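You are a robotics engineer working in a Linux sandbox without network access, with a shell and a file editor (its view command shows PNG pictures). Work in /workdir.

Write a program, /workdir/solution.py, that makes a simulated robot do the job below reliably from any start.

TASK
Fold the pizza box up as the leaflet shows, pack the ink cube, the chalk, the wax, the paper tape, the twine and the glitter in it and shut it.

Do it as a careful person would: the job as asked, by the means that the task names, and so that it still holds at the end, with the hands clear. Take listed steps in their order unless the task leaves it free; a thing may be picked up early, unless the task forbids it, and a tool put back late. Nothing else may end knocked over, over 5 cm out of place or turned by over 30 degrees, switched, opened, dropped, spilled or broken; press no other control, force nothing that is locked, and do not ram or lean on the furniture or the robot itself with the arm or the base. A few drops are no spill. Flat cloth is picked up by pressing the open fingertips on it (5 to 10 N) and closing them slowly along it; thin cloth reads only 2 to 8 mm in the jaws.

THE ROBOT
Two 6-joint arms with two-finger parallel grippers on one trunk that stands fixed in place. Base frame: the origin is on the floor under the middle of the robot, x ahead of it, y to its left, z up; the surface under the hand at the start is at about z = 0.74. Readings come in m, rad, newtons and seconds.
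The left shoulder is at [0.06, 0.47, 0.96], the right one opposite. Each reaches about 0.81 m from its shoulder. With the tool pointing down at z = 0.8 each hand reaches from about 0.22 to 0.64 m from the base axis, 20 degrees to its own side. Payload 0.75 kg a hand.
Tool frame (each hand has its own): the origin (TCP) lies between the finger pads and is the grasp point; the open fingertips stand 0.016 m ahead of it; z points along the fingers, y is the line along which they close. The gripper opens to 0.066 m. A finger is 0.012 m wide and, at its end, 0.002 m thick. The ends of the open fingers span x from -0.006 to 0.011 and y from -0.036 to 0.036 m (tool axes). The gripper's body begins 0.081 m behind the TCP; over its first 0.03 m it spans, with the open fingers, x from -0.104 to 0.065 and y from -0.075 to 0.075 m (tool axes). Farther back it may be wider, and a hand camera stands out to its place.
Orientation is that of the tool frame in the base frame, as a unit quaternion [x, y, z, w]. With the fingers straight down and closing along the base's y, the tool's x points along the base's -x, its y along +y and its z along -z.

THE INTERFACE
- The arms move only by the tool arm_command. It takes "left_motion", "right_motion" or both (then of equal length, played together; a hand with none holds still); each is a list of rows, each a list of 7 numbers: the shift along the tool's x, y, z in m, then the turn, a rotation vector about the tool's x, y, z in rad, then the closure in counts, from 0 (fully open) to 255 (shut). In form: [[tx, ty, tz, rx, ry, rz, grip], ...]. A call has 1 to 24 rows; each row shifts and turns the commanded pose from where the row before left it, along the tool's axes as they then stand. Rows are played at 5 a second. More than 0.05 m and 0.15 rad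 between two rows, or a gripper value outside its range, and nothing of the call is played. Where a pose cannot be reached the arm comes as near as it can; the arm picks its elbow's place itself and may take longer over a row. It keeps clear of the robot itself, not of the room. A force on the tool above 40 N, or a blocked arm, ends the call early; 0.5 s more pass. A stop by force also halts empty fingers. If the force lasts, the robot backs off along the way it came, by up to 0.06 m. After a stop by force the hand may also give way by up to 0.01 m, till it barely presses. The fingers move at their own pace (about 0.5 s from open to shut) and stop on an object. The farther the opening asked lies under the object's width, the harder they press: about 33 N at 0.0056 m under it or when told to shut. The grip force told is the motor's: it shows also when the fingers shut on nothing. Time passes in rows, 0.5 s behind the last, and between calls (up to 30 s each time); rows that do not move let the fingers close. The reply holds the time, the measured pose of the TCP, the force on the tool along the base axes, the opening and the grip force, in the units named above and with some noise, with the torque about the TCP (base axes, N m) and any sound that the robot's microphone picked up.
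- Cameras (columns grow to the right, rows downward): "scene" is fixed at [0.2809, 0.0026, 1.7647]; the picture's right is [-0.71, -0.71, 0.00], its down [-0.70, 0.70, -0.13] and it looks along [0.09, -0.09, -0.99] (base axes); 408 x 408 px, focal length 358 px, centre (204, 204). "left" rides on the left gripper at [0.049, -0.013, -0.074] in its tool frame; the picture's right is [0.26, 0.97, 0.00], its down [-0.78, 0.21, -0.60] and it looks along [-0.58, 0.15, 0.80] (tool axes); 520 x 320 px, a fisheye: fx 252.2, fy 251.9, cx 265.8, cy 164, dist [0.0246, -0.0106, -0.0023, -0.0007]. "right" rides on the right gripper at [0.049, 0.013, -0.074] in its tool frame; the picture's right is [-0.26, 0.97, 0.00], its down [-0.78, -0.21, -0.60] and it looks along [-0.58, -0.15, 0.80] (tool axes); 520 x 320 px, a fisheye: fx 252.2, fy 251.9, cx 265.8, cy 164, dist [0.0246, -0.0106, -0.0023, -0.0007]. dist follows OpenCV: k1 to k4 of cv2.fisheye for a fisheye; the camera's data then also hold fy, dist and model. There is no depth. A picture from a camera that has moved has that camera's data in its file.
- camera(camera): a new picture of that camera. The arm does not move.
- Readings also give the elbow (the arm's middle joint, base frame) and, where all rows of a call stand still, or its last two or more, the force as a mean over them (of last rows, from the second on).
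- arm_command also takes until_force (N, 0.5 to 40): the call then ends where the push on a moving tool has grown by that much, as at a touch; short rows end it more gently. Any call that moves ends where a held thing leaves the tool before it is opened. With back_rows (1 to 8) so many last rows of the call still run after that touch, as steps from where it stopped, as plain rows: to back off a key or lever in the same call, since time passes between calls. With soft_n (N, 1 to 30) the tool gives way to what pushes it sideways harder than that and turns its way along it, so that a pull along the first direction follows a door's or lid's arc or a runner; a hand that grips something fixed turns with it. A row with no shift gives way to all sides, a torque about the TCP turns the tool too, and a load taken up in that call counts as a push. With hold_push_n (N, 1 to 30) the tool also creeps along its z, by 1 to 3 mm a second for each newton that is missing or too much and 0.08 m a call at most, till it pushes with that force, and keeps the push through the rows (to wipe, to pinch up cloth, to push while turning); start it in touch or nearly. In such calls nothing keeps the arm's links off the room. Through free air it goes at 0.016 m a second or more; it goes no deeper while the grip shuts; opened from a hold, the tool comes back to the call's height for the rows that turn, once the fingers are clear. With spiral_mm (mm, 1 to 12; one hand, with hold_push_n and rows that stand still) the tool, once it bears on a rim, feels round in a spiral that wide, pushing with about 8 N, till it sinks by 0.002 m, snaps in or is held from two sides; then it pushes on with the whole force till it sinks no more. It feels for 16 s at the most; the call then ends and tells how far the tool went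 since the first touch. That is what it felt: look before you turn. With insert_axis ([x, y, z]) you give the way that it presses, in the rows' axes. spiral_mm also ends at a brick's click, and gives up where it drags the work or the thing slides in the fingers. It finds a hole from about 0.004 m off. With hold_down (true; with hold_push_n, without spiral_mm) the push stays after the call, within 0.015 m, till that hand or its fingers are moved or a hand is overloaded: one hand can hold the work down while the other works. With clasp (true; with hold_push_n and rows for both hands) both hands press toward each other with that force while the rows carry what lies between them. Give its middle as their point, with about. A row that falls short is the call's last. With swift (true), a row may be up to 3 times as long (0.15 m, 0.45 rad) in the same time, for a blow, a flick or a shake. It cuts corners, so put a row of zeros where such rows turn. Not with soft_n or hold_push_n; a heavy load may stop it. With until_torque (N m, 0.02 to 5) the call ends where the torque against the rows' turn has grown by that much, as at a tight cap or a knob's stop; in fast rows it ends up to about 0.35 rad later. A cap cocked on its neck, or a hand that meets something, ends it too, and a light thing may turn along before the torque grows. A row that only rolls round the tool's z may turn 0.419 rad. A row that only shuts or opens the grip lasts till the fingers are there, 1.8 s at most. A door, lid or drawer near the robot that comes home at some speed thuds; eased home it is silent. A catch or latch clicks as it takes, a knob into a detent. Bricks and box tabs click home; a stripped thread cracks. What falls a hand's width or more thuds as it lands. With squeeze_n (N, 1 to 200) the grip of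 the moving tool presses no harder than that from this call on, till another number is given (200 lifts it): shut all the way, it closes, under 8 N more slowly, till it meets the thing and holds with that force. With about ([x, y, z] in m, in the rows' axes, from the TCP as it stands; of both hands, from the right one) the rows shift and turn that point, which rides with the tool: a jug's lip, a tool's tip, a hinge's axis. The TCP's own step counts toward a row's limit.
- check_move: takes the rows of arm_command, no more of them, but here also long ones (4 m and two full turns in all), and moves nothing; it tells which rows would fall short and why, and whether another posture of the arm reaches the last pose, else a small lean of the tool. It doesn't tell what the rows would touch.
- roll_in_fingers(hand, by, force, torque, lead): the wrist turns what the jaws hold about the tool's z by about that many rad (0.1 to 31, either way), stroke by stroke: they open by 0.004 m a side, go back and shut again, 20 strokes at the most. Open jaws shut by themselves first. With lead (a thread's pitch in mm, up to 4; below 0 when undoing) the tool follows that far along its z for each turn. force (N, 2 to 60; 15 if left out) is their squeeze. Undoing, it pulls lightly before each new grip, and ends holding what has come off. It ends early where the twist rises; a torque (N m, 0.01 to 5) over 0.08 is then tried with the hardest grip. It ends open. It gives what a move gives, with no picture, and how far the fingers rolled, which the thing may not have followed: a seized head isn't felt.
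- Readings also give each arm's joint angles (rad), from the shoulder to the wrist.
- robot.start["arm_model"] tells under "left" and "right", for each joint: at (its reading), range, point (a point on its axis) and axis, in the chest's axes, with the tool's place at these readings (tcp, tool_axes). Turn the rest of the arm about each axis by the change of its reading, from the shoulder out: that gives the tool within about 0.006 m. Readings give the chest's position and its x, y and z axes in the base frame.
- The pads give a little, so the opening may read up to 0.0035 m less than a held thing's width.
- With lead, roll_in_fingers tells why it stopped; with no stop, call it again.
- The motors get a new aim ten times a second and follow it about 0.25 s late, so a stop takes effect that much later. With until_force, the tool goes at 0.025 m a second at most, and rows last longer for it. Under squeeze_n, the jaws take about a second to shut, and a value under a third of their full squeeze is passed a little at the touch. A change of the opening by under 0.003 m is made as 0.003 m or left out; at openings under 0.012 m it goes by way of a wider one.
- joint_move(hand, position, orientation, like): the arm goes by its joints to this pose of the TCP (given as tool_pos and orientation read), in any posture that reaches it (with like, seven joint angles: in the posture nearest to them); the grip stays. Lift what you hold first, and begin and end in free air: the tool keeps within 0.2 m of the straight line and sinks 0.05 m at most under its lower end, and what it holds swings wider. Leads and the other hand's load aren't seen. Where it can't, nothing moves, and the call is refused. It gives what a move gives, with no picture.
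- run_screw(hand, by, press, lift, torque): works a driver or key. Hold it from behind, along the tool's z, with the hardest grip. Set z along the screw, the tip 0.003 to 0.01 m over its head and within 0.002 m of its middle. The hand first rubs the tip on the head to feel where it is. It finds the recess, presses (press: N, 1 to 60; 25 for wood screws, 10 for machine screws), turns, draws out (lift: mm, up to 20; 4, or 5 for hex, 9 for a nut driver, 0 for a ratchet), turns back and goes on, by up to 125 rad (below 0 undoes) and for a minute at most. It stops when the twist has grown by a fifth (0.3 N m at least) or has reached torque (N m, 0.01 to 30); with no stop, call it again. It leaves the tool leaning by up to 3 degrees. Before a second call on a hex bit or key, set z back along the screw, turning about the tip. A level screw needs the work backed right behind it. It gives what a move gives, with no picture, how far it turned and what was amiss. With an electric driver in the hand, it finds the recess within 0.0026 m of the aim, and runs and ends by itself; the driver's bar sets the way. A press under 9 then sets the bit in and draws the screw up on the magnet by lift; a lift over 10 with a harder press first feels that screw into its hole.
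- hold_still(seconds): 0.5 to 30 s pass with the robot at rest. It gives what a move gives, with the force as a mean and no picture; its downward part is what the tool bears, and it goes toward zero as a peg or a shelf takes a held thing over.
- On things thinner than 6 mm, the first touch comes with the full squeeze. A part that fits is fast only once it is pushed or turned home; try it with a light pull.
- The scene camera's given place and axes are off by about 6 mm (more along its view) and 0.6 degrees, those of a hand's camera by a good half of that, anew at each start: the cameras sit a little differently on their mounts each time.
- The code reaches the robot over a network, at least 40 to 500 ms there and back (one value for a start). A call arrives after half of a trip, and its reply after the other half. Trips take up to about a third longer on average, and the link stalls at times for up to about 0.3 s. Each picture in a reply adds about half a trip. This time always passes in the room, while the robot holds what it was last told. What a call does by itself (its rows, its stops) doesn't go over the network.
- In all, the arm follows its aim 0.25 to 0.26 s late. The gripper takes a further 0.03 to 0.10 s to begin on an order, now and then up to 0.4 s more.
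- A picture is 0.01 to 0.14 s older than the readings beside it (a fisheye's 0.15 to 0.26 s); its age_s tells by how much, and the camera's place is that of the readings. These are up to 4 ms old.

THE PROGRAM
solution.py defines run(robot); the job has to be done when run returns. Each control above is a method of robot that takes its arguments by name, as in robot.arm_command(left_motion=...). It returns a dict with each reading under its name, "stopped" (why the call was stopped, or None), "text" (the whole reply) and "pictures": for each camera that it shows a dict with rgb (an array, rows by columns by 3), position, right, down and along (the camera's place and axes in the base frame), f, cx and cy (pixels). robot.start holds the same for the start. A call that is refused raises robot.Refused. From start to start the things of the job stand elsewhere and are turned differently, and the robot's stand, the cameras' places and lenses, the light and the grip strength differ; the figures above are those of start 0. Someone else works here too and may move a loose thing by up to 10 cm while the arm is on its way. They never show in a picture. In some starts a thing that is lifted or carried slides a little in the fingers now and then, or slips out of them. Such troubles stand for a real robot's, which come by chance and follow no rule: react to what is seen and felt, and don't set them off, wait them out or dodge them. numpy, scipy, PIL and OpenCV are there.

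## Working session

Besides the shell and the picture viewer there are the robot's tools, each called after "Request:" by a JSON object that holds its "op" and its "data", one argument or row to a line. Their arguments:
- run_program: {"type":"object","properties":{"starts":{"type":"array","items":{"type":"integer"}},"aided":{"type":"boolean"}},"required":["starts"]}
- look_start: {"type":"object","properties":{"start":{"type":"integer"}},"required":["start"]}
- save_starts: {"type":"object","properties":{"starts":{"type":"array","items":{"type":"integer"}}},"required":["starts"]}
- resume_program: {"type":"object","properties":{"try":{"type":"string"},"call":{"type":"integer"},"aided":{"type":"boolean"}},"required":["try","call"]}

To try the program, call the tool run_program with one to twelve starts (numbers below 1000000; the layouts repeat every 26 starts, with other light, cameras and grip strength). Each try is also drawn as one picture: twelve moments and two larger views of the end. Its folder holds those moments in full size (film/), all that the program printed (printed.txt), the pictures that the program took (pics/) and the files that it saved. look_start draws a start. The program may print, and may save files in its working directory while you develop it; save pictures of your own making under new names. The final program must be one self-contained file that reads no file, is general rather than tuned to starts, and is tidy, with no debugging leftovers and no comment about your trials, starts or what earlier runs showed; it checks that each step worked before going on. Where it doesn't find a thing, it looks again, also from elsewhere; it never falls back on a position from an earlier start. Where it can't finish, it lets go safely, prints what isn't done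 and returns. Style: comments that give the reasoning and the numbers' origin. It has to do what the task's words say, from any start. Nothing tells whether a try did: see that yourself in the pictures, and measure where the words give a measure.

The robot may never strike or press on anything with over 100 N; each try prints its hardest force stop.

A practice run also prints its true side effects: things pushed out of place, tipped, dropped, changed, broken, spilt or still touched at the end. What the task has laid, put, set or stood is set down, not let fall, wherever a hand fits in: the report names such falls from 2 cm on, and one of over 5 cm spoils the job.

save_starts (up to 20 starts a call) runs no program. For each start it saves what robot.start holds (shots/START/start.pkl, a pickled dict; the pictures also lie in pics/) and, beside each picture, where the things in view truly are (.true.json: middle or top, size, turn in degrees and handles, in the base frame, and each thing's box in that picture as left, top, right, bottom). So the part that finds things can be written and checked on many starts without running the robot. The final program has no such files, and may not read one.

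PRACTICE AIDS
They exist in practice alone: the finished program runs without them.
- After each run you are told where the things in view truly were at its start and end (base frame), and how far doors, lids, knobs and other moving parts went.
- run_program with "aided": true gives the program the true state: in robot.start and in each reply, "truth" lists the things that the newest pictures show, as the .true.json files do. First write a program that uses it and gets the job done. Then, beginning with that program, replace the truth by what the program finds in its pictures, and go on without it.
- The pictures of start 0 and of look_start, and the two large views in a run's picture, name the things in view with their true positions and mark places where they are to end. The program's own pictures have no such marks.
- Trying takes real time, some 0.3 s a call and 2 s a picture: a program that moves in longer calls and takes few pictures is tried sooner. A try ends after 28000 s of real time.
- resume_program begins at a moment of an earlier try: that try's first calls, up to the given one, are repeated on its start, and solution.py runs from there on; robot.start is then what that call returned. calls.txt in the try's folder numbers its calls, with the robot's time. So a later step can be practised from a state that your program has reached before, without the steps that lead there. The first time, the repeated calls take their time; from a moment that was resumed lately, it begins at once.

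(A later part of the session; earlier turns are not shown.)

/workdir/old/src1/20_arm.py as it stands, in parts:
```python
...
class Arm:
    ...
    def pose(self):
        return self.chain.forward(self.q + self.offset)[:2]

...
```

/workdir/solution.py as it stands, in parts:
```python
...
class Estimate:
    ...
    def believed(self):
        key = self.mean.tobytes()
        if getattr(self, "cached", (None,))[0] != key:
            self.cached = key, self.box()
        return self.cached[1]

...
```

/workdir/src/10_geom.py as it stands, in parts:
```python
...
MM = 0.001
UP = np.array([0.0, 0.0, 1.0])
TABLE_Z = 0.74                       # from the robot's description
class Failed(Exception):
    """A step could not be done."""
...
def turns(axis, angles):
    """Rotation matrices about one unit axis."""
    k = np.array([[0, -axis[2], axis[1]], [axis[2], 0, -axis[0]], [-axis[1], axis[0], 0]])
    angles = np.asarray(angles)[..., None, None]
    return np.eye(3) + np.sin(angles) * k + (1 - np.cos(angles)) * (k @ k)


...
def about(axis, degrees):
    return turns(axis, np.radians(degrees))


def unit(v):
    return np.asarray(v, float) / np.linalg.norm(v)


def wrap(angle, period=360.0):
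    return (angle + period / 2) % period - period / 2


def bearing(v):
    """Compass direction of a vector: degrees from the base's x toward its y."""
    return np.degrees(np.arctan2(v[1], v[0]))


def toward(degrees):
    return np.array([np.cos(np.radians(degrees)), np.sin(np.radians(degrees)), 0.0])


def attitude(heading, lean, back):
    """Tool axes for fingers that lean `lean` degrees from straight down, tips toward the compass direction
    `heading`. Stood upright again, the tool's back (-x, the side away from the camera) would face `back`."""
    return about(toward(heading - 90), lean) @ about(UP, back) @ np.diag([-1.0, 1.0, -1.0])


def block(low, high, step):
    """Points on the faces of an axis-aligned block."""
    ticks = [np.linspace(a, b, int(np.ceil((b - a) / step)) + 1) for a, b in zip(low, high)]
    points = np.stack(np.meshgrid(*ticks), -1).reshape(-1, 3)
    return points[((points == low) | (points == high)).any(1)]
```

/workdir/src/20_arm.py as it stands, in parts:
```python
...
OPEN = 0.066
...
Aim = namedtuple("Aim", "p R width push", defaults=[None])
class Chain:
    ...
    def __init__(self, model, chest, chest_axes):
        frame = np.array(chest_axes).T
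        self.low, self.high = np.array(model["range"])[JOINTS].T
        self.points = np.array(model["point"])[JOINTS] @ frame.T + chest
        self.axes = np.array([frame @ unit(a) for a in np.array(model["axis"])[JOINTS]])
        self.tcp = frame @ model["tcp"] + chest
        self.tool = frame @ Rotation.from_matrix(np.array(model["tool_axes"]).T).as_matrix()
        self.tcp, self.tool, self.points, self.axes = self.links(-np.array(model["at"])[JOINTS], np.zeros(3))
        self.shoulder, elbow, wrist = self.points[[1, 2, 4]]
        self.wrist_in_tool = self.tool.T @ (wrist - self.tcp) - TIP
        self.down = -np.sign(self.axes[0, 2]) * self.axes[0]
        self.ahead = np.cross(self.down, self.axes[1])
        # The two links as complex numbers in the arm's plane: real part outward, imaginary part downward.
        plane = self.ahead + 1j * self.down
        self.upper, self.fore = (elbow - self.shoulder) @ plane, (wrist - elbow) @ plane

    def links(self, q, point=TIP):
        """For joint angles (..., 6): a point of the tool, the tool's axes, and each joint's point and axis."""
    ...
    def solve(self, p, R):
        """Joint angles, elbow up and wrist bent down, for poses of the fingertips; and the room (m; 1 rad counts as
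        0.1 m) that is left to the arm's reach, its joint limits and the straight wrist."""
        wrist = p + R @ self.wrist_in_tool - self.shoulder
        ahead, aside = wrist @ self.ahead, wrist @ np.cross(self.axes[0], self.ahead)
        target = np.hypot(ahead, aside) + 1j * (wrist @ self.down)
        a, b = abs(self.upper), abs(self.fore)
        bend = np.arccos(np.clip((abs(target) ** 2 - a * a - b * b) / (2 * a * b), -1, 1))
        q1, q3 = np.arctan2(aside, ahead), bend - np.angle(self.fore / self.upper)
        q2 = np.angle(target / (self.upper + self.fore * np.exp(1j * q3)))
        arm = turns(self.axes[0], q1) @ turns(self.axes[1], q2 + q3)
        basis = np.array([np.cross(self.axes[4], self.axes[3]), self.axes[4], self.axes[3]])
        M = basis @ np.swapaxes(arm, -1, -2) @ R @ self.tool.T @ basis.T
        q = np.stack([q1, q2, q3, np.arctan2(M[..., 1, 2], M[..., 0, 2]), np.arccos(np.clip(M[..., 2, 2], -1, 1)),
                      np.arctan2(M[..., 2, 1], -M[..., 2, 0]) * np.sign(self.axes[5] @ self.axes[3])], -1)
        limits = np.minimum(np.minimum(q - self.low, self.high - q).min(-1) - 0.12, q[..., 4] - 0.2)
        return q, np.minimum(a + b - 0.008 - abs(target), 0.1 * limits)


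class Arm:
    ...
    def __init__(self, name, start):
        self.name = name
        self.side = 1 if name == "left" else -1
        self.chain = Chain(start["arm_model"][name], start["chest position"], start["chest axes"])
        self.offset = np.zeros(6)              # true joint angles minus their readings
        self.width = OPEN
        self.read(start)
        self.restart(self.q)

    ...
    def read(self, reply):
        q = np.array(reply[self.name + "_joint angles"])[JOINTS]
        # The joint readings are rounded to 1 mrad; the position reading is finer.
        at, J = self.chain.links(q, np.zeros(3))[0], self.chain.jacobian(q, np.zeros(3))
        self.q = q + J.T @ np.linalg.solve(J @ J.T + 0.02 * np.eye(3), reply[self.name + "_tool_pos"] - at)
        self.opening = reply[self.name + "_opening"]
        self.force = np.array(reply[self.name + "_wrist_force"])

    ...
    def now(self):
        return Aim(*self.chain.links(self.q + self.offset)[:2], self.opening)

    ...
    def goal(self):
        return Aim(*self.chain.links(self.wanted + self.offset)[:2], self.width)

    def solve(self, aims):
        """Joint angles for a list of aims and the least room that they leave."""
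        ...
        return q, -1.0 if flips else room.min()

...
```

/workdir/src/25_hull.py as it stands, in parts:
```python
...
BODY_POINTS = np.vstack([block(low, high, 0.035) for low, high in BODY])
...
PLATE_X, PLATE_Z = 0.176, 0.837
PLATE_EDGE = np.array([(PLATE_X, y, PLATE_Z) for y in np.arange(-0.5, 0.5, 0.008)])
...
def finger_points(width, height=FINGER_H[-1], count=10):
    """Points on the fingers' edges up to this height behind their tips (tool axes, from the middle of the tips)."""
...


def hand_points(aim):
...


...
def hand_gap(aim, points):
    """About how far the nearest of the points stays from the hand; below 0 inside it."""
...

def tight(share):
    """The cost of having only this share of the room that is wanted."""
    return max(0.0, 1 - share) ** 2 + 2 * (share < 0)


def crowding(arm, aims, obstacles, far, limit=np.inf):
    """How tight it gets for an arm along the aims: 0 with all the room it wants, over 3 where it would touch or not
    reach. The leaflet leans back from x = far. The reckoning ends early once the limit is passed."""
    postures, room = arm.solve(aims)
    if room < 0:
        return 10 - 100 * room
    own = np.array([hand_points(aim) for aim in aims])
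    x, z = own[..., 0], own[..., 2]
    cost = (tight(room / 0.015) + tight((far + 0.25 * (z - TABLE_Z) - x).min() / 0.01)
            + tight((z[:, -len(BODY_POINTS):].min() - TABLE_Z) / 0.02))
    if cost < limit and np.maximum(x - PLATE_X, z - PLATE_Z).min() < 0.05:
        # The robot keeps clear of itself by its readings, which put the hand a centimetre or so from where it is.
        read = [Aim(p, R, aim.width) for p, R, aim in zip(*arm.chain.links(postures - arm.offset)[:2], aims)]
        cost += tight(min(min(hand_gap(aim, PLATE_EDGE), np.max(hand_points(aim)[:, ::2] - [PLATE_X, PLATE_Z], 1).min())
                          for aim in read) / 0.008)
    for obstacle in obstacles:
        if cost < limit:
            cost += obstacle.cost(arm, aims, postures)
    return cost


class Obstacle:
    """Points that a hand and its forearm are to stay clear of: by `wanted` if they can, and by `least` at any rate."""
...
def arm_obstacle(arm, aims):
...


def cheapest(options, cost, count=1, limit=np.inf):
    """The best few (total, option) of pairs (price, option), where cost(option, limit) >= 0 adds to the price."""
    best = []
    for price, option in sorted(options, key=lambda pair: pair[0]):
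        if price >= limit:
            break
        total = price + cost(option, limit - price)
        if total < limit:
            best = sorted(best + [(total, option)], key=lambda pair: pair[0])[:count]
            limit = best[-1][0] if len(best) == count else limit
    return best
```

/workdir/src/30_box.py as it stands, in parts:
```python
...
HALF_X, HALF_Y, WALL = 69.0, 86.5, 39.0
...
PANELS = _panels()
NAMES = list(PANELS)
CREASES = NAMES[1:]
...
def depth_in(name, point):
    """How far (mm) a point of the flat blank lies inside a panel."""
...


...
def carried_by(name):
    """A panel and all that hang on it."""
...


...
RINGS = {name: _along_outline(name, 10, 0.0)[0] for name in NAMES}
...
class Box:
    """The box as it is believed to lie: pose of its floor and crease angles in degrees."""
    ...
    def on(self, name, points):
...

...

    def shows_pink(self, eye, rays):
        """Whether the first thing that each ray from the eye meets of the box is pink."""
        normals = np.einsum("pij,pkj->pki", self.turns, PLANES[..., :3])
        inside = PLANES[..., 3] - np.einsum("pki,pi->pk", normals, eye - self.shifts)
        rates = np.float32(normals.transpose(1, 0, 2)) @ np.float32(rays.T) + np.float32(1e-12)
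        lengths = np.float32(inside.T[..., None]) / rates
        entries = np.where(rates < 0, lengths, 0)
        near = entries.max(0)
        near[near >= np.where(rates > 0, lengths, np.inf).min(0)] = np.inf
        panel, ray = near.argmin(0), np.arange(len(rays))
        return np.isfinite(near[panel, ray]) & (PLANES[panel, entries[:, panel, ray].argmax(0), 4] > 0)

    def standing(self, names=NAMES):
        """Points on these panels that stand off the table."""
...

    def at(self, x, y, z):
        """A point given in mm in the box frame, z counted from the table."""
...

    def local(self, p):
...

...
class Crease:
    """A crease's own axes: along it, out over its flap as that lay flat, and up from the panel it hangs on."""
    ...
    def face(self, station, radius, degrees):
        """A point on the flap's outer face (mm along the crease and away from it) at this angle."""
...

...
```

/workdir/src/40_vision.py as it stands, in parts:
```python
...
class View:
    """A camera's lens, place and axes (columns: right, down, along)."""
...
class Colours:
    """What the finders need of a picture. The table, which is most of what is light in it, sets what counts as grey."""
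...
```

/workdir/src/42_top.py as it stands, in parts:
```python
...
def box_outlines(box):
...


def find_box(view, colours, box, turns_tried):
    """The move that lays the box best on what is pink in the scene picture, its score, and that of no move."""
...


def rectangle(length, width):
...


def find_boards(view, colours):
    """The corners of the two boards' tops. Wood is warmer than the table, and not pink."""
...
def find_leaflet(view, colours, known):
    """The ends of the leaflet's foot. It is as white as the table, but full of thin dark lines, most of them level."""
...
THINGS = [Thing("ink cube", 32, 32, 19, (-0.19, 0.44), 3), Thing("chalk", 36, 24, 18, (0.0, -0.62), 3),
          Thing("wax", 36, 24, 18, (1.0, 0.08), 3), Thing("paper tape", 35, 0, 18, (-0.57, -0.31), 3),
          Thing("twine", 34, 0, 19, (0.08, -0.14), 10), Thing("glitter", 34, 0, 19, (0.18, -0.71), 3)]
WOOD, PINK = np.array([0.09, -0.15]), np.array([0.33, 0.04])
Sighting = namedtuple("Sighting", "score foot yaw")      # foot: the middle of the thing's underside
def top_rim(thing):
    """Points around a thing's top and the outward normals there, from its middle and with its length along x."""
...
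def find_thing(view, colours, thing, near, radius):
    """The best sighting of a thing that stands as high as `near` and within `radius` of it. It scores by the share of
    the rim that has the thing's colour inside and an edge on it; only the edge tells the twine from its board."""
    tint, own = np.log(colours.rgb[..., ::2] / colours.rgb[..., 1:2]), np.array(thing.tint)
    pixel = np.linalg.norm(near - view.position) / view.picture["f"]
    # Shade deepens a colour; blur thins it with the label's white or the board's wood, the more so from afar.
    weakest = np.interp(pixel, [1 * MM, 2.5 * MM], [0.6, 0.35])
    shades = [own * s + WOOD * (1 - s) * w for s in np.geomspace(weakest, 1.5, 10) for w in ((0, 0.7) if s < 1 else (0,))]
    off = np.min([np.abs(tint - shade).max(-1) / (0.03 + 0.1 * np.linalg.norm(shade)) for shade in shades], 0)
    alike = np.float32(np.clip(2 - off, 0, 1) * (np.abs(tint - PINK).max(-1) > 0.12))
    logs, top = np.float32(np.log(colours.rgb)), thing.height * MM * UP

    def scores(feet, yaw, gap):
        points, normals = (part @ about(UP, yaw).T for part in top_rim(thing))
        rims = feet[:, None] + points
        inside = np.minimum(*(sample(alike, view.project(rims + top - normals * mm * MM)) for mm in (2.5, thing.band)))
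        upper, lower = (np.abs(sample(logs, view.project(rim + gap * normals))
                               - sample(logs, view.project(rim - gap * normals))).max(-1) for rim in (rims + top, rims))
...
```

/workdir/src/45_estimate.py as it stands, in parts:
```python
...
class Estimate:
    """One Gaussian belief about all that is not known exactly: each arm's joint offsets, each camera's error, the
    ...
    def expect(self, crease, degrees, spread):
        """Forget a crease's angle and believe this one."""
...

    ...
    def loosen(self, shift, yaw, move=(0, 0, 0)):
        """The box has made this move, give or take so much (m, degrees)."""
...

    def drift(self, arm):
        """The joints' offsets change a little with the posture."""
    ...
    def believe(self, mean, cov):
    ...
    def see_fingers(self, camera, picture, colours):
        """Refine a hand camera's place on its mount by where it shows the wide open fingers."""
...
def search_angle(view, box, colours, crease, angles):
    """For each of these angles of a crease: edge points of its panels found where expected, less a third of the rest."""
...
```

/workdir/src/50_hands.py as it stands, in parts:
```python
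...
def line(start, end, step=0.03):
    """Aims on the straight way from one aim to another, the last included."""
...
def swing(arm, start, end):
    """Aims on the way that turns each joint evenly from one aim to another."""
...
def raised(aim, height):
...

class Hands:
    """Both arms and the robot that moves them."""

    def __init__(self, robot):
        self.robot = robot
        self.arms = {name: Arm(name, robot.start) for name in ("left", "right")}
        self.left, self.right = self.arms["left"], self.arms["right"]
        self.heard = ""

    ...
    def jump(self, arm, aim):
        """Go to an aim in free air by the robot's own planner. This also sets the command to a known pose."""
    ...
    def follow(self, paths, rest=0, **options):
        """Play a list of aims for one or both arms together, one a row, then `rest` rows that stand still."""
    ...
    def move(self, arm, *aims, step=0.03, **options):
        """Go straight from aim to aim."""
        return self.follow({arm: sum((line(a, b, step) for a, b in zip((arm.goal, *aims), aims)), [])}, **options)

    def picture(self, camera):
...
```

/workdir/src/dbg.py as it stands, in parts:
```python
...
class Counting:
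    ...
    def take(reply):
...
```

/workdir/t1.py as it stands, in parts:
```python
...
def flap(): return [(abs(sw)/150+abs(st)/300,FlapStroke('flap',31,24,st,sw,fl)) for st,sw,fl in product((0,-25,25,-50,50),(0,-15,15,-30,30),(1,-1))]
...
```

```bash
cd /workdir && grep -h -v "^plan" runs/047_start0/printed.txt | cut -c1-170 | tail -22; echo; grep -v "^plan" runs/060_start0/printed.txt | cut -c1-170 | tail -28; echo; grep -v "^plan" runs/071_start0/printed.txt | cut -c1-150 | sed -n '4,70p'; grep -h "^plan" runs/0{40,47,60,61,71}_start0/printed.txt | cut -c1-170
```

```text
[160] front [12 28  4  9] off by [-0.4 -5.5  5.5] | T: front=11 top=17 inner=14 fe+=86 side-=80 fe-=86 be-=86 [390. -21.  -4.   0.]
[161] front [12 55  7  6] off by [ 6.8 -5.9 10. ] | T: front=14 top=50 inner=14 fe+=86 side-=80 fe-=86 be-=86 [390. -21.  -4.   0.]
[163] eased | T: front=2 top=26 inner=3 fe+=86 side-=80 fe-=86 be-=86 [390. -21.  -4.   0.]
[165] front [16 58 20  4] off by [ 1.  -4.9  1.9] | T: front=17 top=48 inner=10 fe+=86 side-=80 fe-=86 be-=86 [390. -21.  -4.   0.]
[166] front [45 60 20  4] off by [ 1.4 -4.7  3.3] | T: front=49 top=48 inner=9 fe+=86 side-=80 fe-=86 be-=86 [390. -21.  -4.   0.]
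[167] front [88 60 20  4] off by [-0.7 -3.9  1.3] | T: front=88 top=53 inner=10 fe+=93 side-=80 fe-=94 be-=86 [390. -21.  -4.   0.]
[169] eased | T: front=48 top=29 inner=3 fe+=87 side-=80 fe-=86 be-=86 [390. -20.  -4.   0.]
[171] rest [388.4 -20.8 742.5] -4.5 | T: front=48 top=29 inner=3 fe+=87 side-=80 fe-=86 be-=86 [390. -20.  -4.   0.]
checkpoint front call 171
[183] roll [58.5 46.6] off by [ 6.8 -0.3  3.8] [-1.1  0.8 -4.3] 0.0 | T: front=68 top=32 inner=4 fe+=86 side-=80 fe-=86 be-=86 [390. -21.  -4.   0.]
[184] roll [69.6 61. ] off by [-0.1  1.4 -0.3] [  3.8 -10.7  -2.2] 3.8 | T: front=79 top=35 inner=4 fe+=87 side-=80 fe-=87 be-=86 [389. -21.  -4.   0.]
[185] roll [80.6 75.4] off by [ 1.   2.6 -1.4] [ 0.2 -1.5  9.6] 26.6 | T: front=89 top=51 inner=9 fe+=95 side-=79 fe-=96 be-=86 [389. -21.  -4.   0.]
[186] roll [90. 90.] off by [-2.6  2.7 -0.4] [-7.7 12.8 13.9] 37.6 | T: front=92 top=53 inner=34 fe+=104 side-=80 fe-=102 be-=86 [389. -21.  -4.   0.]
[187] roll [ 90. 106.] off by [-2.3  0.4  5. ] [-7.1 14.5 17.3] 32.0 | T: front=92 top=52 inner=40 fe+=104 side-=81 fe-=102 be-=86 [389. -22.  -4.   0.]
[188] roll [ 90. 122.] off by [-1.6 -1.6  8.5] [-5.2 11.1 18.4] 28.8 | T: front=92 top=44 inner=64 fe+=101 side-=81 fe-=99 be-=86 [389. -22.  -4.   0.]
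[189] roll [ 90. 138.] off by [-1.6 -2.5  5.1] [-2.1  5.7 11. ] 26.4 | T: front=91 top=50 inner=85 fe+=94 side-=84 fe-=94 be-=86 [389. -22.  -4.   0.]
[190] roll [ 90. 154.] off by [-1.8 -2.   4.6] [ 5.3 -3.7  9.4] 21.6 | T: front=88 top=53 inner=99 fe+=89 side-=85 fe-=89 be-=86 [389. -22.  -4.   0.]
[191] roll [ 90. 170.] off by [-0.8 -1.8  3.8] [ 5.6 -3.4  7.7] 15.2 | T: front=89 top=56 inner=109 fe+=89 side-=86 fe-=89 be-=86 [389. -22.  -4.   0.]
[192] shut 8.0 [  7.2 -11.5  -4.1] | T: front=91 top=60 inner=120 fe+=90 side-=87 fe-=90 be-=86 [389. -22.  -4.   0.]
[193] open | T: front=87 top=47 inner=100 fe+=89 side-=87 fe-=89 be-=86 [389. -22.  -4.   0.]
[195] rest | T: front=52 top=32 inner=64 fe+=87 side-=80 fe-=86 be-=86 [389. -22.  -4.   0.]
checkpoint rolled call 195

0.7732521479986905 [-44.6 -45.4  45. ] [[-0.6  0.4  0.7]
 [ 0.8  0.3  0.5]
 [ 0.   0.9 -0.5]]
[197] press 5 [-45.2 -45.1  43.2] [ 0.  -1.6  9.9] 10.0 | T: front=91 top=52 inner=122 side+=87 fe+=90 side-=87 fe-=90 be-=86 [392. -23.  -4.   0.]
[198] press 10 [-45.3 -45.2  42.5] [ 1.3  1.6 16.6] 9.2 | T: front=91 top=55 inner=121 side+=87 fe+=90 side-=87 fe-=90 be-=86 [392. -23.  -4.   0.]
[199] press 14 [-45.1 -45.4  42. ] [ 2.2  7.4 21.1] 8.8 | T: front=91 top=59 inner=120 side+=87 fe+=90 side-=87 fe-=90 be-=86 [391. -23.  -4.   0.]
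[200] press 16 [-45.4 -45.6  40.8] [ 0.6  3.4 26.5] 8.8 | T: front=90 top=69 inner=111 side+=88 fe+=90 side-=88 fe-=90 be-=86 [391. -23.  -4.   1.]
[201] press 18 [-45.8 -46.   40.2] [ 2.5  7.  26.1] 9.0 | T: front=90 top=74 inner=106 side+=88 fe+=90 side-=88 fe-=90 be-=86 [391. -24.  -4.   2.]
   !! call 202 heard: click, click
   !! call 202 heard : click, click
[202] press 20 [-46.  -46.   39.5] [ 4.3  7.8 31.5] 9.0 | T: front=90 top=80 inner=100 side+=88 fe+=90 side-=88 fe-=90 be-=86 [391. -24.  -4.   1.]
[203] squeezed 8.6 [ 4.8  7.8 28.7] | T: front=90 top=80 inner=100 side+=88 fe+=90 side-=88 fe-=90 be-=86 [391. -24.  -4.   1.]
[204] opened 19.6 [ 3.1  9.3 28.3] | T: front=90 top=84 inner=96 side+=88 fe+=90 side-=88 fe-=90 be-=86 [391. -25.  -4.   1.]
[205] press 20 [-45.9 -47.2  38.7] [ 4.7  8.3 27.8] 19.6 | T: front=89 top=88 inner=93 side+=89 fe+=90 side-=89 fe-=90 be-=86 [391. -25.  -4.   1.]
[206] press 22 [-45.4 -47.5  37.8] [ 1.9  6.2 33.6] 19.6 | T: front=90 top=93 inner=88 side+=89 fe+=90 side-=89 fe-=90 be-=86 [390. -25.  -4.   1.]
[207] out | T: front=89 top=92 inner=87 side+=90 fe+=90 side-=90 fe-=90 be-=86 [390. -25.  -4.   0.]
[209] rest | T: front=89 top=92 inner=87 side+=90 fe+=90 side-=90 fe-=90 be-=86 [390. -25.  -4.   0.]
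checkpoint rolled call 209

[297] set 7.8 [-4.4 -0.3 -0.5  0.6] | T: flap=7 be+=86 wing+=96 side-=89 be-=86 wing-=94 [295. -13. -13.   0.]
[299] flap flap asked 80.0 got 75.1 25.3 | T: flap=74 be+=86 wing+=96 side-=89 be-=86 wing-=94 [295. -12. -13.   0.]
[300] flap flap asked 100.0 got 113.0 23.7 | T: flap=110 be+=86 wing+=96 side-=89 be-=86 wing-=94 [295. -12. -13.   0.]
[305] rest 66.9 [-5.1 -0.4 -0.5  0.2] | T: flap=63 be+=86 wing+=96 side-=89 be-=86 wing-=94 [295. -12. -13.   0.]
[324] back 21.5 [ 0.2 -2.1 -2.8] [13.8 12.8 -7.7] | T: front=89 top=91 inner=88 back=20 lid=3 side+=89 be+=86 be-=85 wing-=90 [321. -17.  -6.   0.]
[325] back 46.0 [ 1.4 -3.2 -1.9] [11.  12.7 -7.8] | T: front=89 top=91 inner=88 back=45 lid=3 side+=89 be+=86 be-=85 wing-=91 [320. -17.  -6.   0.]
[326] back 70.5 [ 5.6 -4.3 -1. ] [ 9.8  9.5 -8. ] | T: front=89 top=91 inner=88 back=67 lid=3 side+=89 be+=88 be-=87 wing-=92 [320. -17.  -6.   0.]
[327] back 95.0 [ 7.3 -5.2  2.4] [4.7 1.1 2.8] | T: front=89 top=91 inner=88 lid=3 side+=89 be+=90 side-=89 be-=90 wing-=92 [320. -17.  -7.   0.]
[331] rest | T: front=89 top=91 inner=88 back=43 side+=89 be+=86 be-=86 wing-=92 [320. -17.  -6.   0.]
checkpoint back call 334
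0.4220607951977612 {'station': 0, 'sideways': 30, 'flip': -1} 0.0999785450753336 [-30.4  65.9  40. ]
[339] before 42.6 0.7 | T: front=89 top=91 inner=88 flap=63 side+=90 be+=86 wing+=96 [320. -17.  -7.   0.]
[342] lid [90  0] [-4.8  1.5 -1.2] [11.1 10.8 -4. ] | T: front=89 top=91 inner=88 lid=6 flap=63 side+=91 be+=89 wing+=96 [320. -18.  -7.   0.]
[343] lid [90 25] [-1.6 -2.3 -0.5] [2.2 1.6 2.1] | T: front=89 top=91 inner=88 lid=26 flap=63 side+=91 be+=90 wing+=96 [320. -18.  -7.   0.]
[344] lid [90 45] [-2.5 -2.8 -1.9] [ 0.9 -0.4  4.4] | T: front=89 top=91 inner=88 lid=47 flap=63 side+=91 be+=90 wing+=96 [319. -18.  -7.   0.]
[346] lowered [-1.9 -2.4 -1.3] | T: front=89 top=91 inner=88 lid=69 flap=63 side+=91 wing+=96 wing-=92 [314. -16.  -7.   0.]
0.6614173228346457 [-0.4 -1.4  0.5 -0.5] 69.54311745100101 61.74312497391857
[348] jig | T: front=89 top=91 inner=88 lid=70 flap=63 side+=91 side-=89 wing-=92 [313. -16.  -7.   0.]
backstop 0.2843719500451889 [79.8  0.  26. ]
[352] stop [ 2.3  1.7 -2.6] | T: front=89 top=91 inner=88 back=91 lid=70 flap=63 be+=90 be-=90 [312. -16.  -7.   0.]
checkpoint lowered call 352
[353] rest | T: front=89 top=91 inner=88 back=91 lid=69 flap=63 be+=90 be-=90 [312. -16.  -7.   0.]
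[354] tuck [70. 16.  0.  1.] [-4.4  1.1 -0.6] [ 1.9  1.4 -2.2] | T: front=89 top=91 inner=88 back=91 lid=71 flap=63 be+=90 be-=90 [312. -16.  -7.   0.
[355] tuck [70.  8.  0.  1.] [-6.   1.2 -0.2] [ 1.9  1.3 -1.6] | T: front=89 top=91 inner=88 back=91 lid=72 flap=63 be+=90 be-=90 [312. -16.  -7.   0.
[356] tuck [70.   0.   0.   0.5] [-10.9   3.9  -0. ] [ 3.   2.1 -1.1] | T: front=89 top=91 inner=88 back=90 lid=74 flap=65 be+=90 be-=90 [313. -16.  -
[357] tuck [70.   0.   4.   0.5] [-7.   3.1 -0.7] [ 1.5  1.8 -0.2] | T: front=89 top=91 inner=88 back=90 lid=74 flap=84 be+=90 be-=90 [313. -16.  -6. 
[358] tuck [70.   0.   8.   0.5] [-4.8  2.9 -1.7] [-0.6  5.  -0.1] | T: front=89 top=91 inner=88 back=91 lid=73 flap=100 be+=90 be-=90 [313. -14.  -5.
[359] tuck [75.  0.  8.  1.] [-4.   2.2 -1.1] [-0.3  5.9  0.1] | T: front=89 top=91 inner=88 back=90 lid=78 flap=100 be+=90 be-=90 [313. -14.  -4.   0
[360] tuck [81.   0.   8.   1.5] [-4.4  1.2 -1.9] [-1.7  6.6  0.3] | T: front=89 top=91 inner=88 back=91 lid=84 flap=100 be+=90 be-=90 [313. -14.  -4.
[361] tuck [81.  0.  3.  2.] [-4.  -0.2 -2.9] [-0.6  4.2  0.8] | T: front=89 top=91 inner=88 back=90 lid=86 flap=98 be+=90 be-=90 [313. -15.  -3.   0.
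[362] tuck [81.  8.  0.  2.] [ 0.9 -2.3 -2.6] [-1.5  2.   0.8] | T: front=89 top=91 inner=88 back=88 lid=87 flap=91 be+=89 be-=89 [311. -16.  -3.   0.
[363] let flap go [-2.6 -2.3 -4. ] | T: front=89 top=91 inner=88 back=86 lid=88 flap=89 be+=89 be-=89 [300. -15.  -3.   0.]
[364] press 85 3 [-2.9 -2.9 -5.1] [-0.2 -1.3  4.6] | T: front=89 top=91 inner=88 back=87 lid=92 flap=86 be+=89 be-=89 [299. -16.  -3.   0.]
[365] press 90 4 [-2.  -2.8 -2.5] [ 0.7 -1.6 13. ] | T: front=89 top=91 inner=88 back=87 lid=96 flap=83 be+=89 be-=89 [299. -16.  -3.   0.]
[366] press 90 7 [-2.1 -3.1 -2.9] [-0.3 -0.7 16.8] | T: front=89 top=91 inner=88 back=87 lid=96 flap=83 be+=89 be-=89 [299. -16.  -3.   0.]
[367] press 90 10 [-1.7 -3.2 -3.2] [ 2.9  3.2 21.9] | T: front=89 top=91 inner=88 back=87 lid=96 flap=83 be+=89 be-=89 [299. -16.  -3.   0.]
[368] backstop off | T: front=89 top=91 inner=88 back=87 lid=96 flap=83 side+=91 wing-=92 [299. -16.  -3.   0.]
[369] up 3.0 | T: front=89 top=91 inner=88 back=87 lid=96 flap=83 side+=91 wing-=92 [298. -17.  -3.   0.]
[370] up 10.0 | T: front=89 top=91 inner=88 back=87 lid=96 flap=83 side+=91 wing-=92 [298. -17.  -3.   0.]
[371] up 20.0 | T: front=89 top=91 inner=88 back=87 lid=96 flap=83 side+=91 wing-=92 [298. -17.  -3.   0.]
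[372] up 80.0 | T: front=89 top=91 inner=88 back=87 lid=96 flap=83 be+=89 be-=89 [298. -17.  -3.   0.]
[373] rest | T: front=89 top=91 inner=88 back=87 lid=96 flap=83 side+=91 be+=89 be-=89 [298. -17.  -3.   0.]
[375] rest | T: front=89 top=91 inner=88 back=87 lid=96 flap=83 side+=91 be+=89 be-=89 [298. -17.  -3.   0.]
plan side+ 0.75 {'name': 'side+', 'length': 39.0, 'radius': 31.0, 'station': 0, 'sideways': 0, 'flip': 1, 'touches': ['side+', 'front ear+', 'back ear+']} (np.float64(0.0
plan side- 1.07 {'name': 'side-', 'length': 39.0, 'radius': 31.0, 'station': 0, 'sideways': 0, 'flip': 1, 'touches': ['side-', 'front ear-', 'back ear-']} (np.float64(0.0
plan front ear- 0.46 {'name': 'front ear-', 'upright': 78, 'flip': -1, 'side': 'side-', 'sign': -1, 'touches': ['front ear-', 'side-']} (np.float64(0.0), np.float64(13.5)
plan back ear- 0.54 {'name': 'back ear-', 'upright': 70, 'flip': 1, 'side': 'side-', 'sign': -1, 'touches': ['back ear-', 'side-']} (np.float64(0.0), np.float64(13.5))
plan front ear+ 0.6 {'name': 'front ear+', 'upright': 70, 'flip': 1, 'side': 'side+', 'sign': 1, 'touches': ['front ear+', 'side+']} (0, -20)
plan back ear+ 0.49 {'name': 'back ear+', 'upright': 70, 'flip': -1, 'side': 'side+', 'sign': 1, 'touches': ['back ear+', 'side+']} (0, -20)
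plan front 1.0 {'name': 'front', 'length': 83, 'radius': 59.0, 'station': 15, 'sideways': 15, 'flip': 1, 'touches': ['front', 'top', 'inner']} (np.int64(16), np.int64(-15
plan front 1.02 {'name': 'front', 'length': 83, 'radius': 59.0, 'station': 15, 'sideways': 15, 'flip': 1, 'touches': ['front', 'top', 'inner']} (np.int64(1), np.int64(-15
plan front 0.73 {'station': 25, 'sideways': 15, 'flip': -1} (20, -20)
plan wing+ 0.62 {'name': 'wing+', 'length': 31, 'radius': 23.0, 'station': 164, 'sideways': -15, 'flip': -1, 'touches': ['wing+']} (np.float64(164.0), np.float64(-32.5))
plan wing- 1.01 {'name': 'wing-', 'length': 31, 'radius': 24.0, 'station': 184, 'sideways': 0, 'flip': 1, 'touches': ['wing-']} (np.float64(184.0), np.float64(17.5))
plan flap 0.75 {'name': 'flap', 'length': 31, 'radius': 22.0, 'station': -25, 'sideways': 30, 'flip': 1, 'touches': ['flap']} (np.int64(122), np.int64(-25))
plan flap 0.76 {'name': 'flap', 'length': 31, 'radius': 22.0, 'station': -25, 'sideways': 30, 'flip': 1, 'touches': ['flap']} (np.int64(122), np.int64(-25))
plan back 1.24 {'wing': 'wing-', 'lean': 0, 'flip': -1} (-20, 35)
```

```bash
cd /workdir && sed -i 's/np.array(\[0.33, 0.04\])/np.array([0.3, 0.08])/; s/(np.abs(tint - PINK).max(-1) > 0.12)/(np.abs(tint - PINK).max(-1) > 0.08)/' src/42_top.py && python3 - <<'EOF'
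s=open('src/25_hull.py').read()
s=s.replace('''    return max(0.0, 1 - share) ** 2 + 2 * (share < 0)''','''    return np.maximum(0.0, 1 - share) ** 2 + 2 * (share < 0)''')
s=s.replace('''def crowding(arm, aims, obstacles, far, limit=np.inf):
    """How tight it gets for an arm along the aims: 0 with all the room it wants, over 3 where it would touch or not
    reach. The leaflet leans back from x = far. The reckoning ends early once the limit is passed."""''','''def crowding(arm, aims, obstacles, limit=np.inf):
    """How tight it gets for an arm along the aims: 0 with all the room it wants, NO_ROOM or more where it would touch
    or not reach. The reckoning ends early once the limit is passed."""''')
s=s.replace('''    cost = (tight(room / 0.015) + tight((far + 0.25 * (z - TABLE_Z) - x).min() / 0.01)
            + tight((z[:, -len(BODY_POINTS):].min() - TABLE_Z) / 0.02))''','''    cost = tight(room / 0.015) + tight((z[:, -len(BODY_POINTS):].min() - TABLE_Z) / 0.02)''')
s=s.replace('''def tight(share):''','''NO_ROOM = 3.0


def tight(share):''')
s=s.replace('''def cheapest(options, cost, count=1, limit=np.inf):''','''def roomiest(arm, options, obstacles, limit=NO_ROOM):
    """The total cost and the aims of the best of some pairs (price, aims); no aims if none stays under the limit."""
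    return (cheapest(options, lambda aims, left: crowding(arm, aims, obstacles, left), 1, limit) + [(np.inf, None)])[0]


def cheapest(options, cost, count=1, limit=NO_ROOM):''')
s=s.replace('''    for price, option in sorted(options, key=lambda pair: pair[0]):''','''    for price, option in sorted(options, key=lambda pair: pair[0]):''')
open('src/25_hull.py','w').write(s)

s=open('src/20_arm.py').read()
s=s.replace('''        self.upper, self.fore = (elbow - self.shoulder) @ plane, (wrist - elbow) @ plane
''','''        self.upper, self.fore = (elbow - self.shoulder) @ plane, (wrist - elbow) @ plane
        self.span = abs(self.upper) + abs(self.fore) - 0.008       # the robot will not stretch the arm fully
''').replace("np.minimum(a + b - 0.008 - abs(target), 0.1 * limits)","np.minimum(self.span - abs(target), 0.1 * limits)")
open('src/20_arm.py','w').write(s)

s=open('src/30_box.py').read()
s=s.replace('''    def shows_pink(self''','''    def carry(self, aims, to):
        """Aims that were made for this pose of the box, for another."""
        R = to.axes @ self.axes.T
        return [aim._replace(p=to.origin + R @ (aim.p - self.origin), R=R @ aim.R) for aim in aims]

    def shows_pink(self''')
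open('src/30_box.py','w').write(s)

s=open('src/50_hands.py').read()
s=s.replace('''class Hands:''','''def backed(aim, distance):
    return Aim(aim.p - aim.R[:, 2] * distance, aim.R, aim.width)


def through(aims, step=0.03):
    """Aims on the straight ways from each of these aims to the next."""
    return [aim for start, end in zip(aims, aims[1:]) for aim in line(start, end, step)]


class Hands:''')
s=s.replace('''        return self.follow({arm: sum((line(a, b, step) for a, b in zip((arm.goal, *aims), aims)), [])}, **options)
''','''        return self.follow({arm: through([arm.goal, *aims], step)}, **options)

    def wait(self, seconds):
        self.take(self.robot.hold_still(seconds=seconds))
''')
open('src/50_hands.py','w').write(s)
EOF
cat > src/60_strokes.py <<'EOF'


# ---------------------------------------------------------------- strokes

TIP_HALF = 5.2 * MM                  # half the width of a fingertip's edge


def astride(crease, lean, sideways, flip):
    """Tool axes with one finger beyond the other as seen from the crease. The tips lean toward the crease by `lean`
    and along it by `sideways` degrees; `flip` (1 or -1) picks the side on which the camera rides."""
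    y = flip * crease.out
    upright = np.array([np.cross(y, -crease.up), y, -crease.up]).T
    return about(crease.axis, -lean) @ about(crease.out, sideways) @ upright


def one_finger(crease, R, width, tip, outer=1, push=None):
    """The aim that puts the lowest part of the outer (1) or inner (-1) fingertip's pad at a point."""
    finger = R[:, 1] * np.sign(R[:, 1] @ crease.out) * outer * width / 2
    corner = -R[:, 0] * TIP_HALF * np.clip(R[:, 0] @ crease.up / 0.1, -1, 1)
    return Aim(tip - finger - corner, R, width, push)


def holds(box, arm, spots):
    """Ways (price, aims) to press a panel down with the shut fingertips, at one of the spots (price, panel, x, y)."""
    options = []
    away = bearing(box.at(*spots[0][2:], 0) - arm.chain.shoulder)
    for lean, swerve, roll in product((12, 22, 32, 42), (-35, 0, 35), (0, 90, -90, 180)):
        R = attitude(away + swerve, lean, away + swerve + roll)
        lowest = (finger_points(0.0) @ R.T)[:, 2].min()
        for price, panel, x, y in spots:
            aim = Aim(box.at(x, y, 3) - UP * lowest, R, 0.0)
            options.append((price + abs(lean - 22) / 400 + abs(swerve) / 1000 + abs(roll) / 2000, [backed(aim, 0.06), aim]))
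    return options


def on_flank(point, heading, lean, roll, inward):
    """Aims that lay the flank of the shut fingers on the top of a wall. Fingertips would dig into the card."""
    R = attitude(heading, lean, heading + roll)
    flank = finger_points(0.0, 0.015, 2)[1::2] @ R.T
    aim = Aim(point - flank[np.argmin(flank @ (UP + 0.3 * inward))], R, 0.0)
    return [raised(aim, 0.02), aim]


def sweep(box, name, start, end):
    """Points of the card that stand off the table while a crease goes from one angle to another."""
    return np.vstack([box.standing()] + [box.bent({name: a}).standing(carried_by(name)) for a in np.linspace(start, end, 5)])


class Stroke:
    """A way for one hand to bend the crease `name` to the angle `end`, touching only the panels `touches`.
    outline(box) gives a few aims that span the room it needs, the first of them in free air."""

    def __init__(self, arm, name, end, station=0, sideways=0, flip=1, price=0.0):
        """`station` is the hand's place along the crease (mm); for `sideways` and `flip` see astride."""
        self.arm, self.name, self.end, self.touches = arm, name, end, carried_by(name)
        self.station, self.sideways, self.flip, self.price = station, sideways, flip, price

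    @classmethod
    def options(cls, arms, name, end, stations):
        return [cls(arm, name, end, station, sideways, flip, abs(sideways) / 150 + abs(station - stations[0]) / 300)
                for arm, station, sideways, flip in product(arms, stations, (0, -15, 15, -30, 30), (1, -1))]

    def helps(self, box, other):
        """For each job of the other hand: its options, the card that is in its way, the working hand's aims meanwhile."""
        spots = [spot for spot in self.hold_spots() if depth_in(spot[1], spot[2:]) >= 12]
        return [(holds(box, other, spots), sweep(box, self.name, box.angles[self.name], self.end), self.outline(box))]


class FlapStroke(Stroke):
    """Raises a flap that lies on the table and bends it over, with the pad of one open finger. No fingertip gets under
    card that lies flat: the pad first lifts the cut edge by friction till the crease keeps a little of the bend."""

    LEAN = 6            # degrees; with 25 the edge slips off the pad
    LIFT = 22           # degrees; some 8 of them stay

    @property
    def length(self):
        """From the crease to the cut edge, in mm."""
        return WALL if self.name.startswith("side") else 31

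    def hand(self, crease, degrees, tip, push):
        """The idle finger stays over the card; as the flap rises it can come in and make room for the other hand."""
        width = np.interp(degrees, [40, 80], [OPEN, 0.024])
        return one_finger(crease, astride(crease, self.LEAN, self.sideways, self.flip), width, tip, push=push)

    def on_edge(self, box, degrees, force=0.0, off=0.0):
        """The fingertip against the cut edge, or `off` metres clear of it, pushing toward the crease."""
        crease = Crease(box, self.name)
        way = crease.way(degrees)
        return self.hand(crease, degrees, crease.face(self.station, self.length, degrees) + off * way, -force * way)

    def behind(self, box, degrees, force=0.0, off=0.0):
        """The finger behind the flap. Its edge slides up the pad as it rises; past upright the tip pushes its face."""
        crease = Crease(box, self.name)
        edge = crease.face(self.station, self.length, degrees)
        depth = min((8 + abs(self.sideways) / 15 * (degrees > 55)) * MM, edge[2] - TABLE_Z)
        inward = crease.way(max(degrees, 90) + 90)
        tip = edge - depth * crease.way(max(degrees, 90 - self.LEAN)) - off * inward
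        return self.hand(crease, degrees, tip, force * inward)

    def tip(self, crease, now):
        return now.p - one_finger(crease, now.R, now.width, np.zeros(3)).p

    def bent(self, box, now):
        """The flap's angle by where the fingertip behind it has got to."""
        crease = Crease(box, self.name)
        return crease.angle(self.tip(crease, now))

    def lifted(self, box, now):
        """While lifting: the flap's angle by the fingertip's height, and how far (m) that has run on toward the crease."""
        crease = Crease(box, self.name)
        tip = self.tip(crease, now) - crease.origin
        angle = np.arcsin(np.clip((tip @ crease.up + 0.0005) / (self.length * MM), -1, 1))
        return np.degrees(angle), self.length * MM * np.cos(angle) - tip @ crease.out

    def hold_spots(self):
        """Off the line of the push the box would turn, and far from the crease it would tip."""
        parent, point, axis, _ = PANELS[self.name]
        along, inward = np.abs(axis), np.array([axis[1], -axis[0]])
        return [(abs(aside) / 80 + (deep - 70) / 200, parent, *(point + (self.station + aside) * along + deep * inward))
                for aside in (0, -15, 15, -30, 30) for deep in (70, 85, 100, 115)]

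    def outline(self, box):
        start = self.behind(box, box.angles[self.name], off=0.004)
        return [raised(start, 0.04), start] + [self.behind(box, a) for a in np.linspace(45, self.end, 4)]


class EarStroke(Stroke):
    """Pinches an ear and turns it about its crease. A mere push would tip the limp side over instead, till the ear's
    corner digs into the floor."""

    RADIUS, HEIGHT = 35, 23              # mm of the fingertips from the ear's crease and from the side's

    def __init__(self, arm, name, end, upright, flip):
        """The side is kept at `upright` degrees meanwhile: the more it leans out, the farther the hand reaches."""
        super().__init__(arm, name, end, flip=flip, price=(86 - upright) / 40)
        self.upright, self.side, self.sign = upright, PANELS[name][0], 1 if name[-1] == "+" else -1
        self.touches = [name, self.side]

    @classmethod
    def options(cls, arms, name, end):
        return [cls(arm, name, end, upright, flip) for arm, upright, flip in product(arms, (86, 78, 70), (1, -1))]

    def aim(self, box, degrees, width=0.0, upright=None):
        crease = Crease(box.bent({self.side: upright or self.upright}), self.name)
        y, z = self.flip * crease.way(degrees + 90), -self.sign * crease.along
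        tip = crease.origin + (self.RADIUS * crease.way(degrees) - (HALF_Y + self.HEIGHT) * z) * MM
        return Aim(tip, np.array([np.cross(y, z), y, z]).T, width)

    def hold_spots(self):
        return [(abs(x) / 300 + y / 500, "floor", x, -self.sign * y) for x in (0, -25, 25) for y in (0, 20, 40)]

    def outline(self, box):
        start = self.aim(box, box.angles[self.name], OPEN)
        return [raised(start, 0.04), start._replace(width=0.04)] + [self.aim(box, a) for a in np.linspace(30, self.end, 5)]


class FrontStroke(FlapStroke):
    """Raises the front wall by the inner wall's edge. Of the three creases in a row the one that is bent furthest
    first gives for good. That has to be the wall top's, so the finger keeps low and pushes the edge inward."""

    LIFT, length = 25, 83
    # The front wall's angle, the bend above it, how far the tip is below the edge (mm), and the push (N).
    BREAK = np.array([(2, 2, 4, 7), (8, 14, 4, 8), (12, 28, 4, 9), (12, 55, 7, 6)])
    # Then the finger takes a deeper hold and follows the wall's own arc. With a bend over 90 only the top would give.
    RAISE = np.array([(2, 35, 20, 3), (16, 58, 20, 4), (45, 60, 20, 4), (85, 60, 20, 4)])

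    def against(self, box, wall, bend, depth, force=0.0, off=0.0):
        crease = Crease(box, "front")
        edge = Crease(box.bent({"front": wall}), "top").face(self.station, 44, bend)
        depth = min((depth + abs(self.sideways) / 15) * MM, edge[2] - TABLE_Z)
        inward = crease.way(max(wall + bend, 90) + 90)
        tip = edge - depth * crease.way(max(wall + bend, 90 - self.LEAN)) - off * inward
        width = np.interp(wall + bend, [40, 100], [OPEN, 0.036])
        return one_finger(crease, astride(crease, self.LEAN, self.sideways, self.flip), width, tip, push=force * inward)

    def outline(self, box):
        start = self.against(box, *self.BREAK[0], off=0.005)
        return [raised(start, 0.04), start] + [self.against(box, *node) for node in self.RAISE[1:]]


class RollStroke(Stroke):
    """Rolls the wall top and the inner wall over. One fingertip bends them while the other comes down outside the
    front wall, so that in the end the doubled wall stands between the pads. The other hand then presses its ridge."""

    # Angles of front wall, wall top and inner wall; the fingertip's distance from the inner wall's crease and the
    # outer pad's gap to the wall (mm); the push (N) across the inner wall.
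    PATH = np.array([(86, 52, 10, 25, 12, 3),        # upright first, or the inner wall would drag the ears in
                     (88, 55, 30, 26, 10, 4),
                     (89, 48, 65, 26, 7, 5),         # the inner wall breaks over the ears and sweeps them back
                     (89, 52, 88, 26, 5, 2)])
    SHUT = (90, 60, 120, 26, 0)

    @classmethod
    def options(cls, arms):
        strokes = [cls(arm, "front", 90, station * arm.side, sideways * arm.side, flip, abs(sideways - 15) / 100 + (55 - station) / 200)
                   for arm, station, sideways, flip in product(arms, (45, 55), (5, 15, 25), (1, -1))]
        for stroke in strokes:
            stroke.touches += ["front ear+", "front ear-"]
        return strokes

    def aim(self, box, wall, top, bend, radius, gap, force=0.0, off=0.0):
        crease, inner = Crease(box, "front"), Crease(box.bent({"front": wall, "top": top}), "inner")
        outward, total = inner.way(bend - 90), wall + top + bend
        # Leaning, the outer finger reaches lower than the inner one.
        R = astride(crease, np.interp(total, [100, 150, 200, 245], [5, 25, 25, 0]), self.sideways, self.flip)
        tip = inner.face(self.station, radius, bend) + (off + np.interp(total, [150, 200], [0.002, 0])) * outward
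        # The outer pad meets the wall at its upper corner or with its tip.
        corner, jaws, normal = crease.face(self.station, WALL, wall) - tip, self.flip * R[:, 1], crease.way(wall - 90)
        width = max(corner @ jaws, corner @ normal / (jaws @ normal)) + gap * MM
        width = np.clip(width * np.interp(total, [115, 145], [0, 1]), 0, OPEN)
        return one_finger(crease, R, width, tip, outer=-1, push=-force * outward)

    def start(self, box):
        return *(box.angles[name] for name in carried_by("front")), 25, 12, 0

    def hold_spots(self):
        return [(abs(y - self.station) / 300 + x / 300, "floor", x, y) for x in (0, 20, 40) for y in range(-60, 61, 20)]

    def helps(self, box, other):
        presses = [(y / 500 + (60 - lean) / 100 + abs(across - 50) / 300,
                    on_flank(box.at(-63, y * other.side, 45.5), box.yaw - (90 - across) * other.side, lean, roll, box.axes[:, 0]))
                   for y, lean, across, roll in product((20, 35, 50), (50, 55, 60), (35, 50, 65), (90, -90))]
        return super().helps(box, other) + [(presses, box.standing(carried_by("back")), [self.aim(box, *self.SHUT)])]

    def outline(self, box):
        start = self.aim(box, *self.start(box), off=0.016)
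        return [raised(start, 0.04), start] + [self.aim(box, *node) for node in (*self.PATH[[0, 2]], self.SHUT)]


class BackStroke(Stroke):
    """Raises the back wall, with the lid in line with it, by pinching a wing. The wing turns between the pads."""

    HEIGHT, OVERLAP = 22, 9                        # mm: the pivot off the lid, and the tips beyond it

    @classmethod
    def options(cls, arms, end):
        return [cls(arm, "back", end, 160, lean, flip, lean / 200) for arm, lean, flip in product(arms, (0, 15, 30), (1, -1))]

    def aim(self, box, degrees, width=0.0):
        bent, wing = box.bent({"back": degrees}), "wing" + self.arm.mark
        crease = Crease(bent, wing)
        pivot = crease.origin + (self.station * crease.along + self.HEIGHT * crease.way(bent.angles[wing])) * MM
        R = astride(Crease(box.bent({"back": 0}), wing), 0, 0, self.flip)
        R = about(Crease(box, "back").axis, np.interp(degrees, [0, 90], [self.sideways, 44])) @ R
        return Aim(pivot + R[:, 2] * self.OVERLAP * MM, R, width)

    def hold_spots(self):
        return [(abs(x - 10) / 300 + y / 300, "floor", x, -self.arm.side * y) for x in (-20, 0, 20) for y in (20, 35, 50)]

    def outline(self, box):
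        start = self.aim(box, box.angles["back"], 0.03)
        return [raised(start._replace(width=OPEN), 0.04), start] + [self.aim(box, a) for a in np.linspace(30, self.end, 4)]


class LidStroke(Stroke):
    """Pushes the lid shut from behind with the far finger, while the near one tucks the flap in. The other hand holds
    the box down by a side wall at first, and stands behind the back wall during the tuck."""

    LENGTH, DEPTH = 129, 25                        # mm: the lid, and the far fingertip below its edge
    BENT = 108                                     # degrees; from 100 on the flap's edge clears the inner wall
    RADIUS = 66 * np.tan(np.radians(BENT - 90)) - 2          # mm of the near fingertip below the flap's crease
    LOWERED, TUCKED = 66, 79                       # the lid's angles; at 75 the flap's edge is level with the wall top

    def aim(self, box, wall, bend, force=0.0, off=0.0):
        """The far fingertip on the lid. The hand leans more and more, which keeps the near one above the flap."""
        crease, total = Crease(box, "back"), wall + bend
        edge = Crease(box.bent({"back": wall}), "lid").face(self.station, self.LENGTH, bend)
        inward = crease.way(max(total, 90) + 90)
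        tip = edge - self.DEPTH * MM * crease.way(max(total, 84)) - off * inward
        R = astride(crease, np.interp(total, [110, 145], [6, 22]), self.sideways, self.flip)
        return one_finger(crease, R, OPEN, tip, push=force * inward)

    def jig(self, box, bend, short=0.0, along=0.0, down=1.0):
        """The far fingertip on the lid and the near pad flat on the bent flap, or `short` mm before it. Once the pad
        touches the flap's root it sets the flap's angle, however hard it pushes along the lid (N)."""
        crease, bent = Crease(box, "back"), box.bent({"back": 90, "lid": bend})
        forward = crease.way(90 + bend)
        near = Crease(bent, "flap").face(self.station, self.RADIUS, self.BENT) + short * MM * forward
        R = astride(crease, 180 - bend - self.BENT, self.sideways, self.flip)
        return one_finger(crease, R, OPEN, near, outer=-1, push=down * crease.way(180 + bend) - along * forward)

    def helps(self, box, other):
        inward, behind = -other.side * box.axes[:, 1], box.axes[:, 0]
        downs = [((60 - lean) / 100 + abs(swerve) / 300,
                  on_flank(box.at(-25, other.side * 85, 40.5), bearing(inward) + swerve, lean, roll, inward))
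                 for lean, swerve, roll in product((50, 55, 60), (-30, -15, 0, 15, 30), (90, -90))]
        stops = []
        for lean, back in product((15, 30, 45), (0, 90, 180, 270)):
            R = attitude(bearing(inward), lean, box.yaw + back)
            nearest = (finger_points(0.0, 0.018, 2) @ R.T @ behind).min()
            stop = Aim(box.at(70.5, self.station, 26) - nearest * behind, R, 0.0)
            clear = stop._replace(p=stop.p + 0.012 * behind)
            stops.append((lean / 300, [raised(clear, 0.04), clear, stop]))
        upright, outline = box.bent({"back": 90}), self.outline(box)
        return [(downs, np.vstack([upright.bent({"lid": a}).standing(self.touches) for a in (0, 15, 30, 45)]), outline[:5]),
                (stops, np.zeros((0, 3)), outline[5:])]

    def outline(self, box):
        start = self.aim(box, box.angles["back"], box.angles["lid"], off=0.015)
        return ([raised(start, 0.05), start] + [self.aim(box, 90, a) for a in (0, 22, 45, self.LOWERED)]
                + [self.jig(box, self.LOWERED, 38), self.jig(box, self.TUCKED)])


def side_grips(box, arm):
    """Ways (price, aim) to pinch the side wall that is nearer to an arm."""
    crease, angle = Crease(box, "side" + arm.mark), box.angles["side" + arm.mark]
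    return [(abs(station) / 300 + abs(sideways) / 150,
             Aim(crease.origin + (station * crease.along + 24 * crease.way(angle)) * MM, astride(crease, 90 - angle, sideways, flip), 0.03))
            for station, sideways, flip in product((0, -30, 30), (0, -15, 15, -30, 30), (1, -1))]
EOF
sed -i 's/        self.side = 1 if name == "left" else -1/        self.side, self.mark = (1, "+") if name == "left" else (-1, "-")/' src/20_arm.py
cat > src/70_job.py <<'EOF'


# ---------------------------------------------------------------- looking and getting about

class Workshop:
    """What the robot knows of the table, how it finds that out, and how the hands get about."""

    def __init__(self, robot):
        self.hands = Hands(robot)
        self.arms = list(self.hands.arms.values())
        self.estimate = Estimate(self.hands.arms)
        self.boards, self.leaflet, self.things = [], None, {}
        self.holder = None               # the arm that presses the box down

    @property
    def box(self):
        return self.estimate.box()

    def clutter(self, but=None):
        """All that stands beside the box and in it."""
        obstacles = [Obstacle(np.vstack([line_of(corners[i], corners[i - 1], 0.005) for i in range(4)]), 0.005)
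                     for corners in self.boards]
        for thing, seen in self.things.items():
            if thing is not but:
                rim = seen.foot + top_rim(thing)[0] @ about(UP, seen.yaw).T
                obstacles.append(Obstacle(np.vstack([rim + UP * thing.height * MM, (rim + seen.foot) / 2 + UP * thing.height * MM]), 0.008))
        if self.leaflet:
            # It leans back by a quarter of its height or more, and is 0.3 m high.
            foot = line_of(*self.leaflet, 0.012)
            slope = UP + 0.25 * toward(bearing(foot[-1] - foot[0]) - 90)
            obstacles.append(Obstacle(np.vstack([foot + slope * h for h in np.arange(0, 0.3, 0.012)]), 0.016, 0.005))
        return obstacles

    def obstacles(self, box, without=()):
        return self.clutter() + [Obstacle(box.standing([name for name in NAMES if name not in without]), 0.008)]

    def home(self, arm):
        """Over its own shoulder's side of the table, where it hides nothing from the scene camera."""
        return Aim(np.array([0.28, arm.side * 0.5, 0.95]), attitude(0, 0, 0), OPEN)

    def travel(self, arm, end):
        """Bring a hand through free air to an aim, clear of the box and of the other arm."""
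        other, start = self.hands.other(arm), arm.goal
        obstacles = self.obstacles(self.box) + [arm_obstacle(other, [other.goal])]

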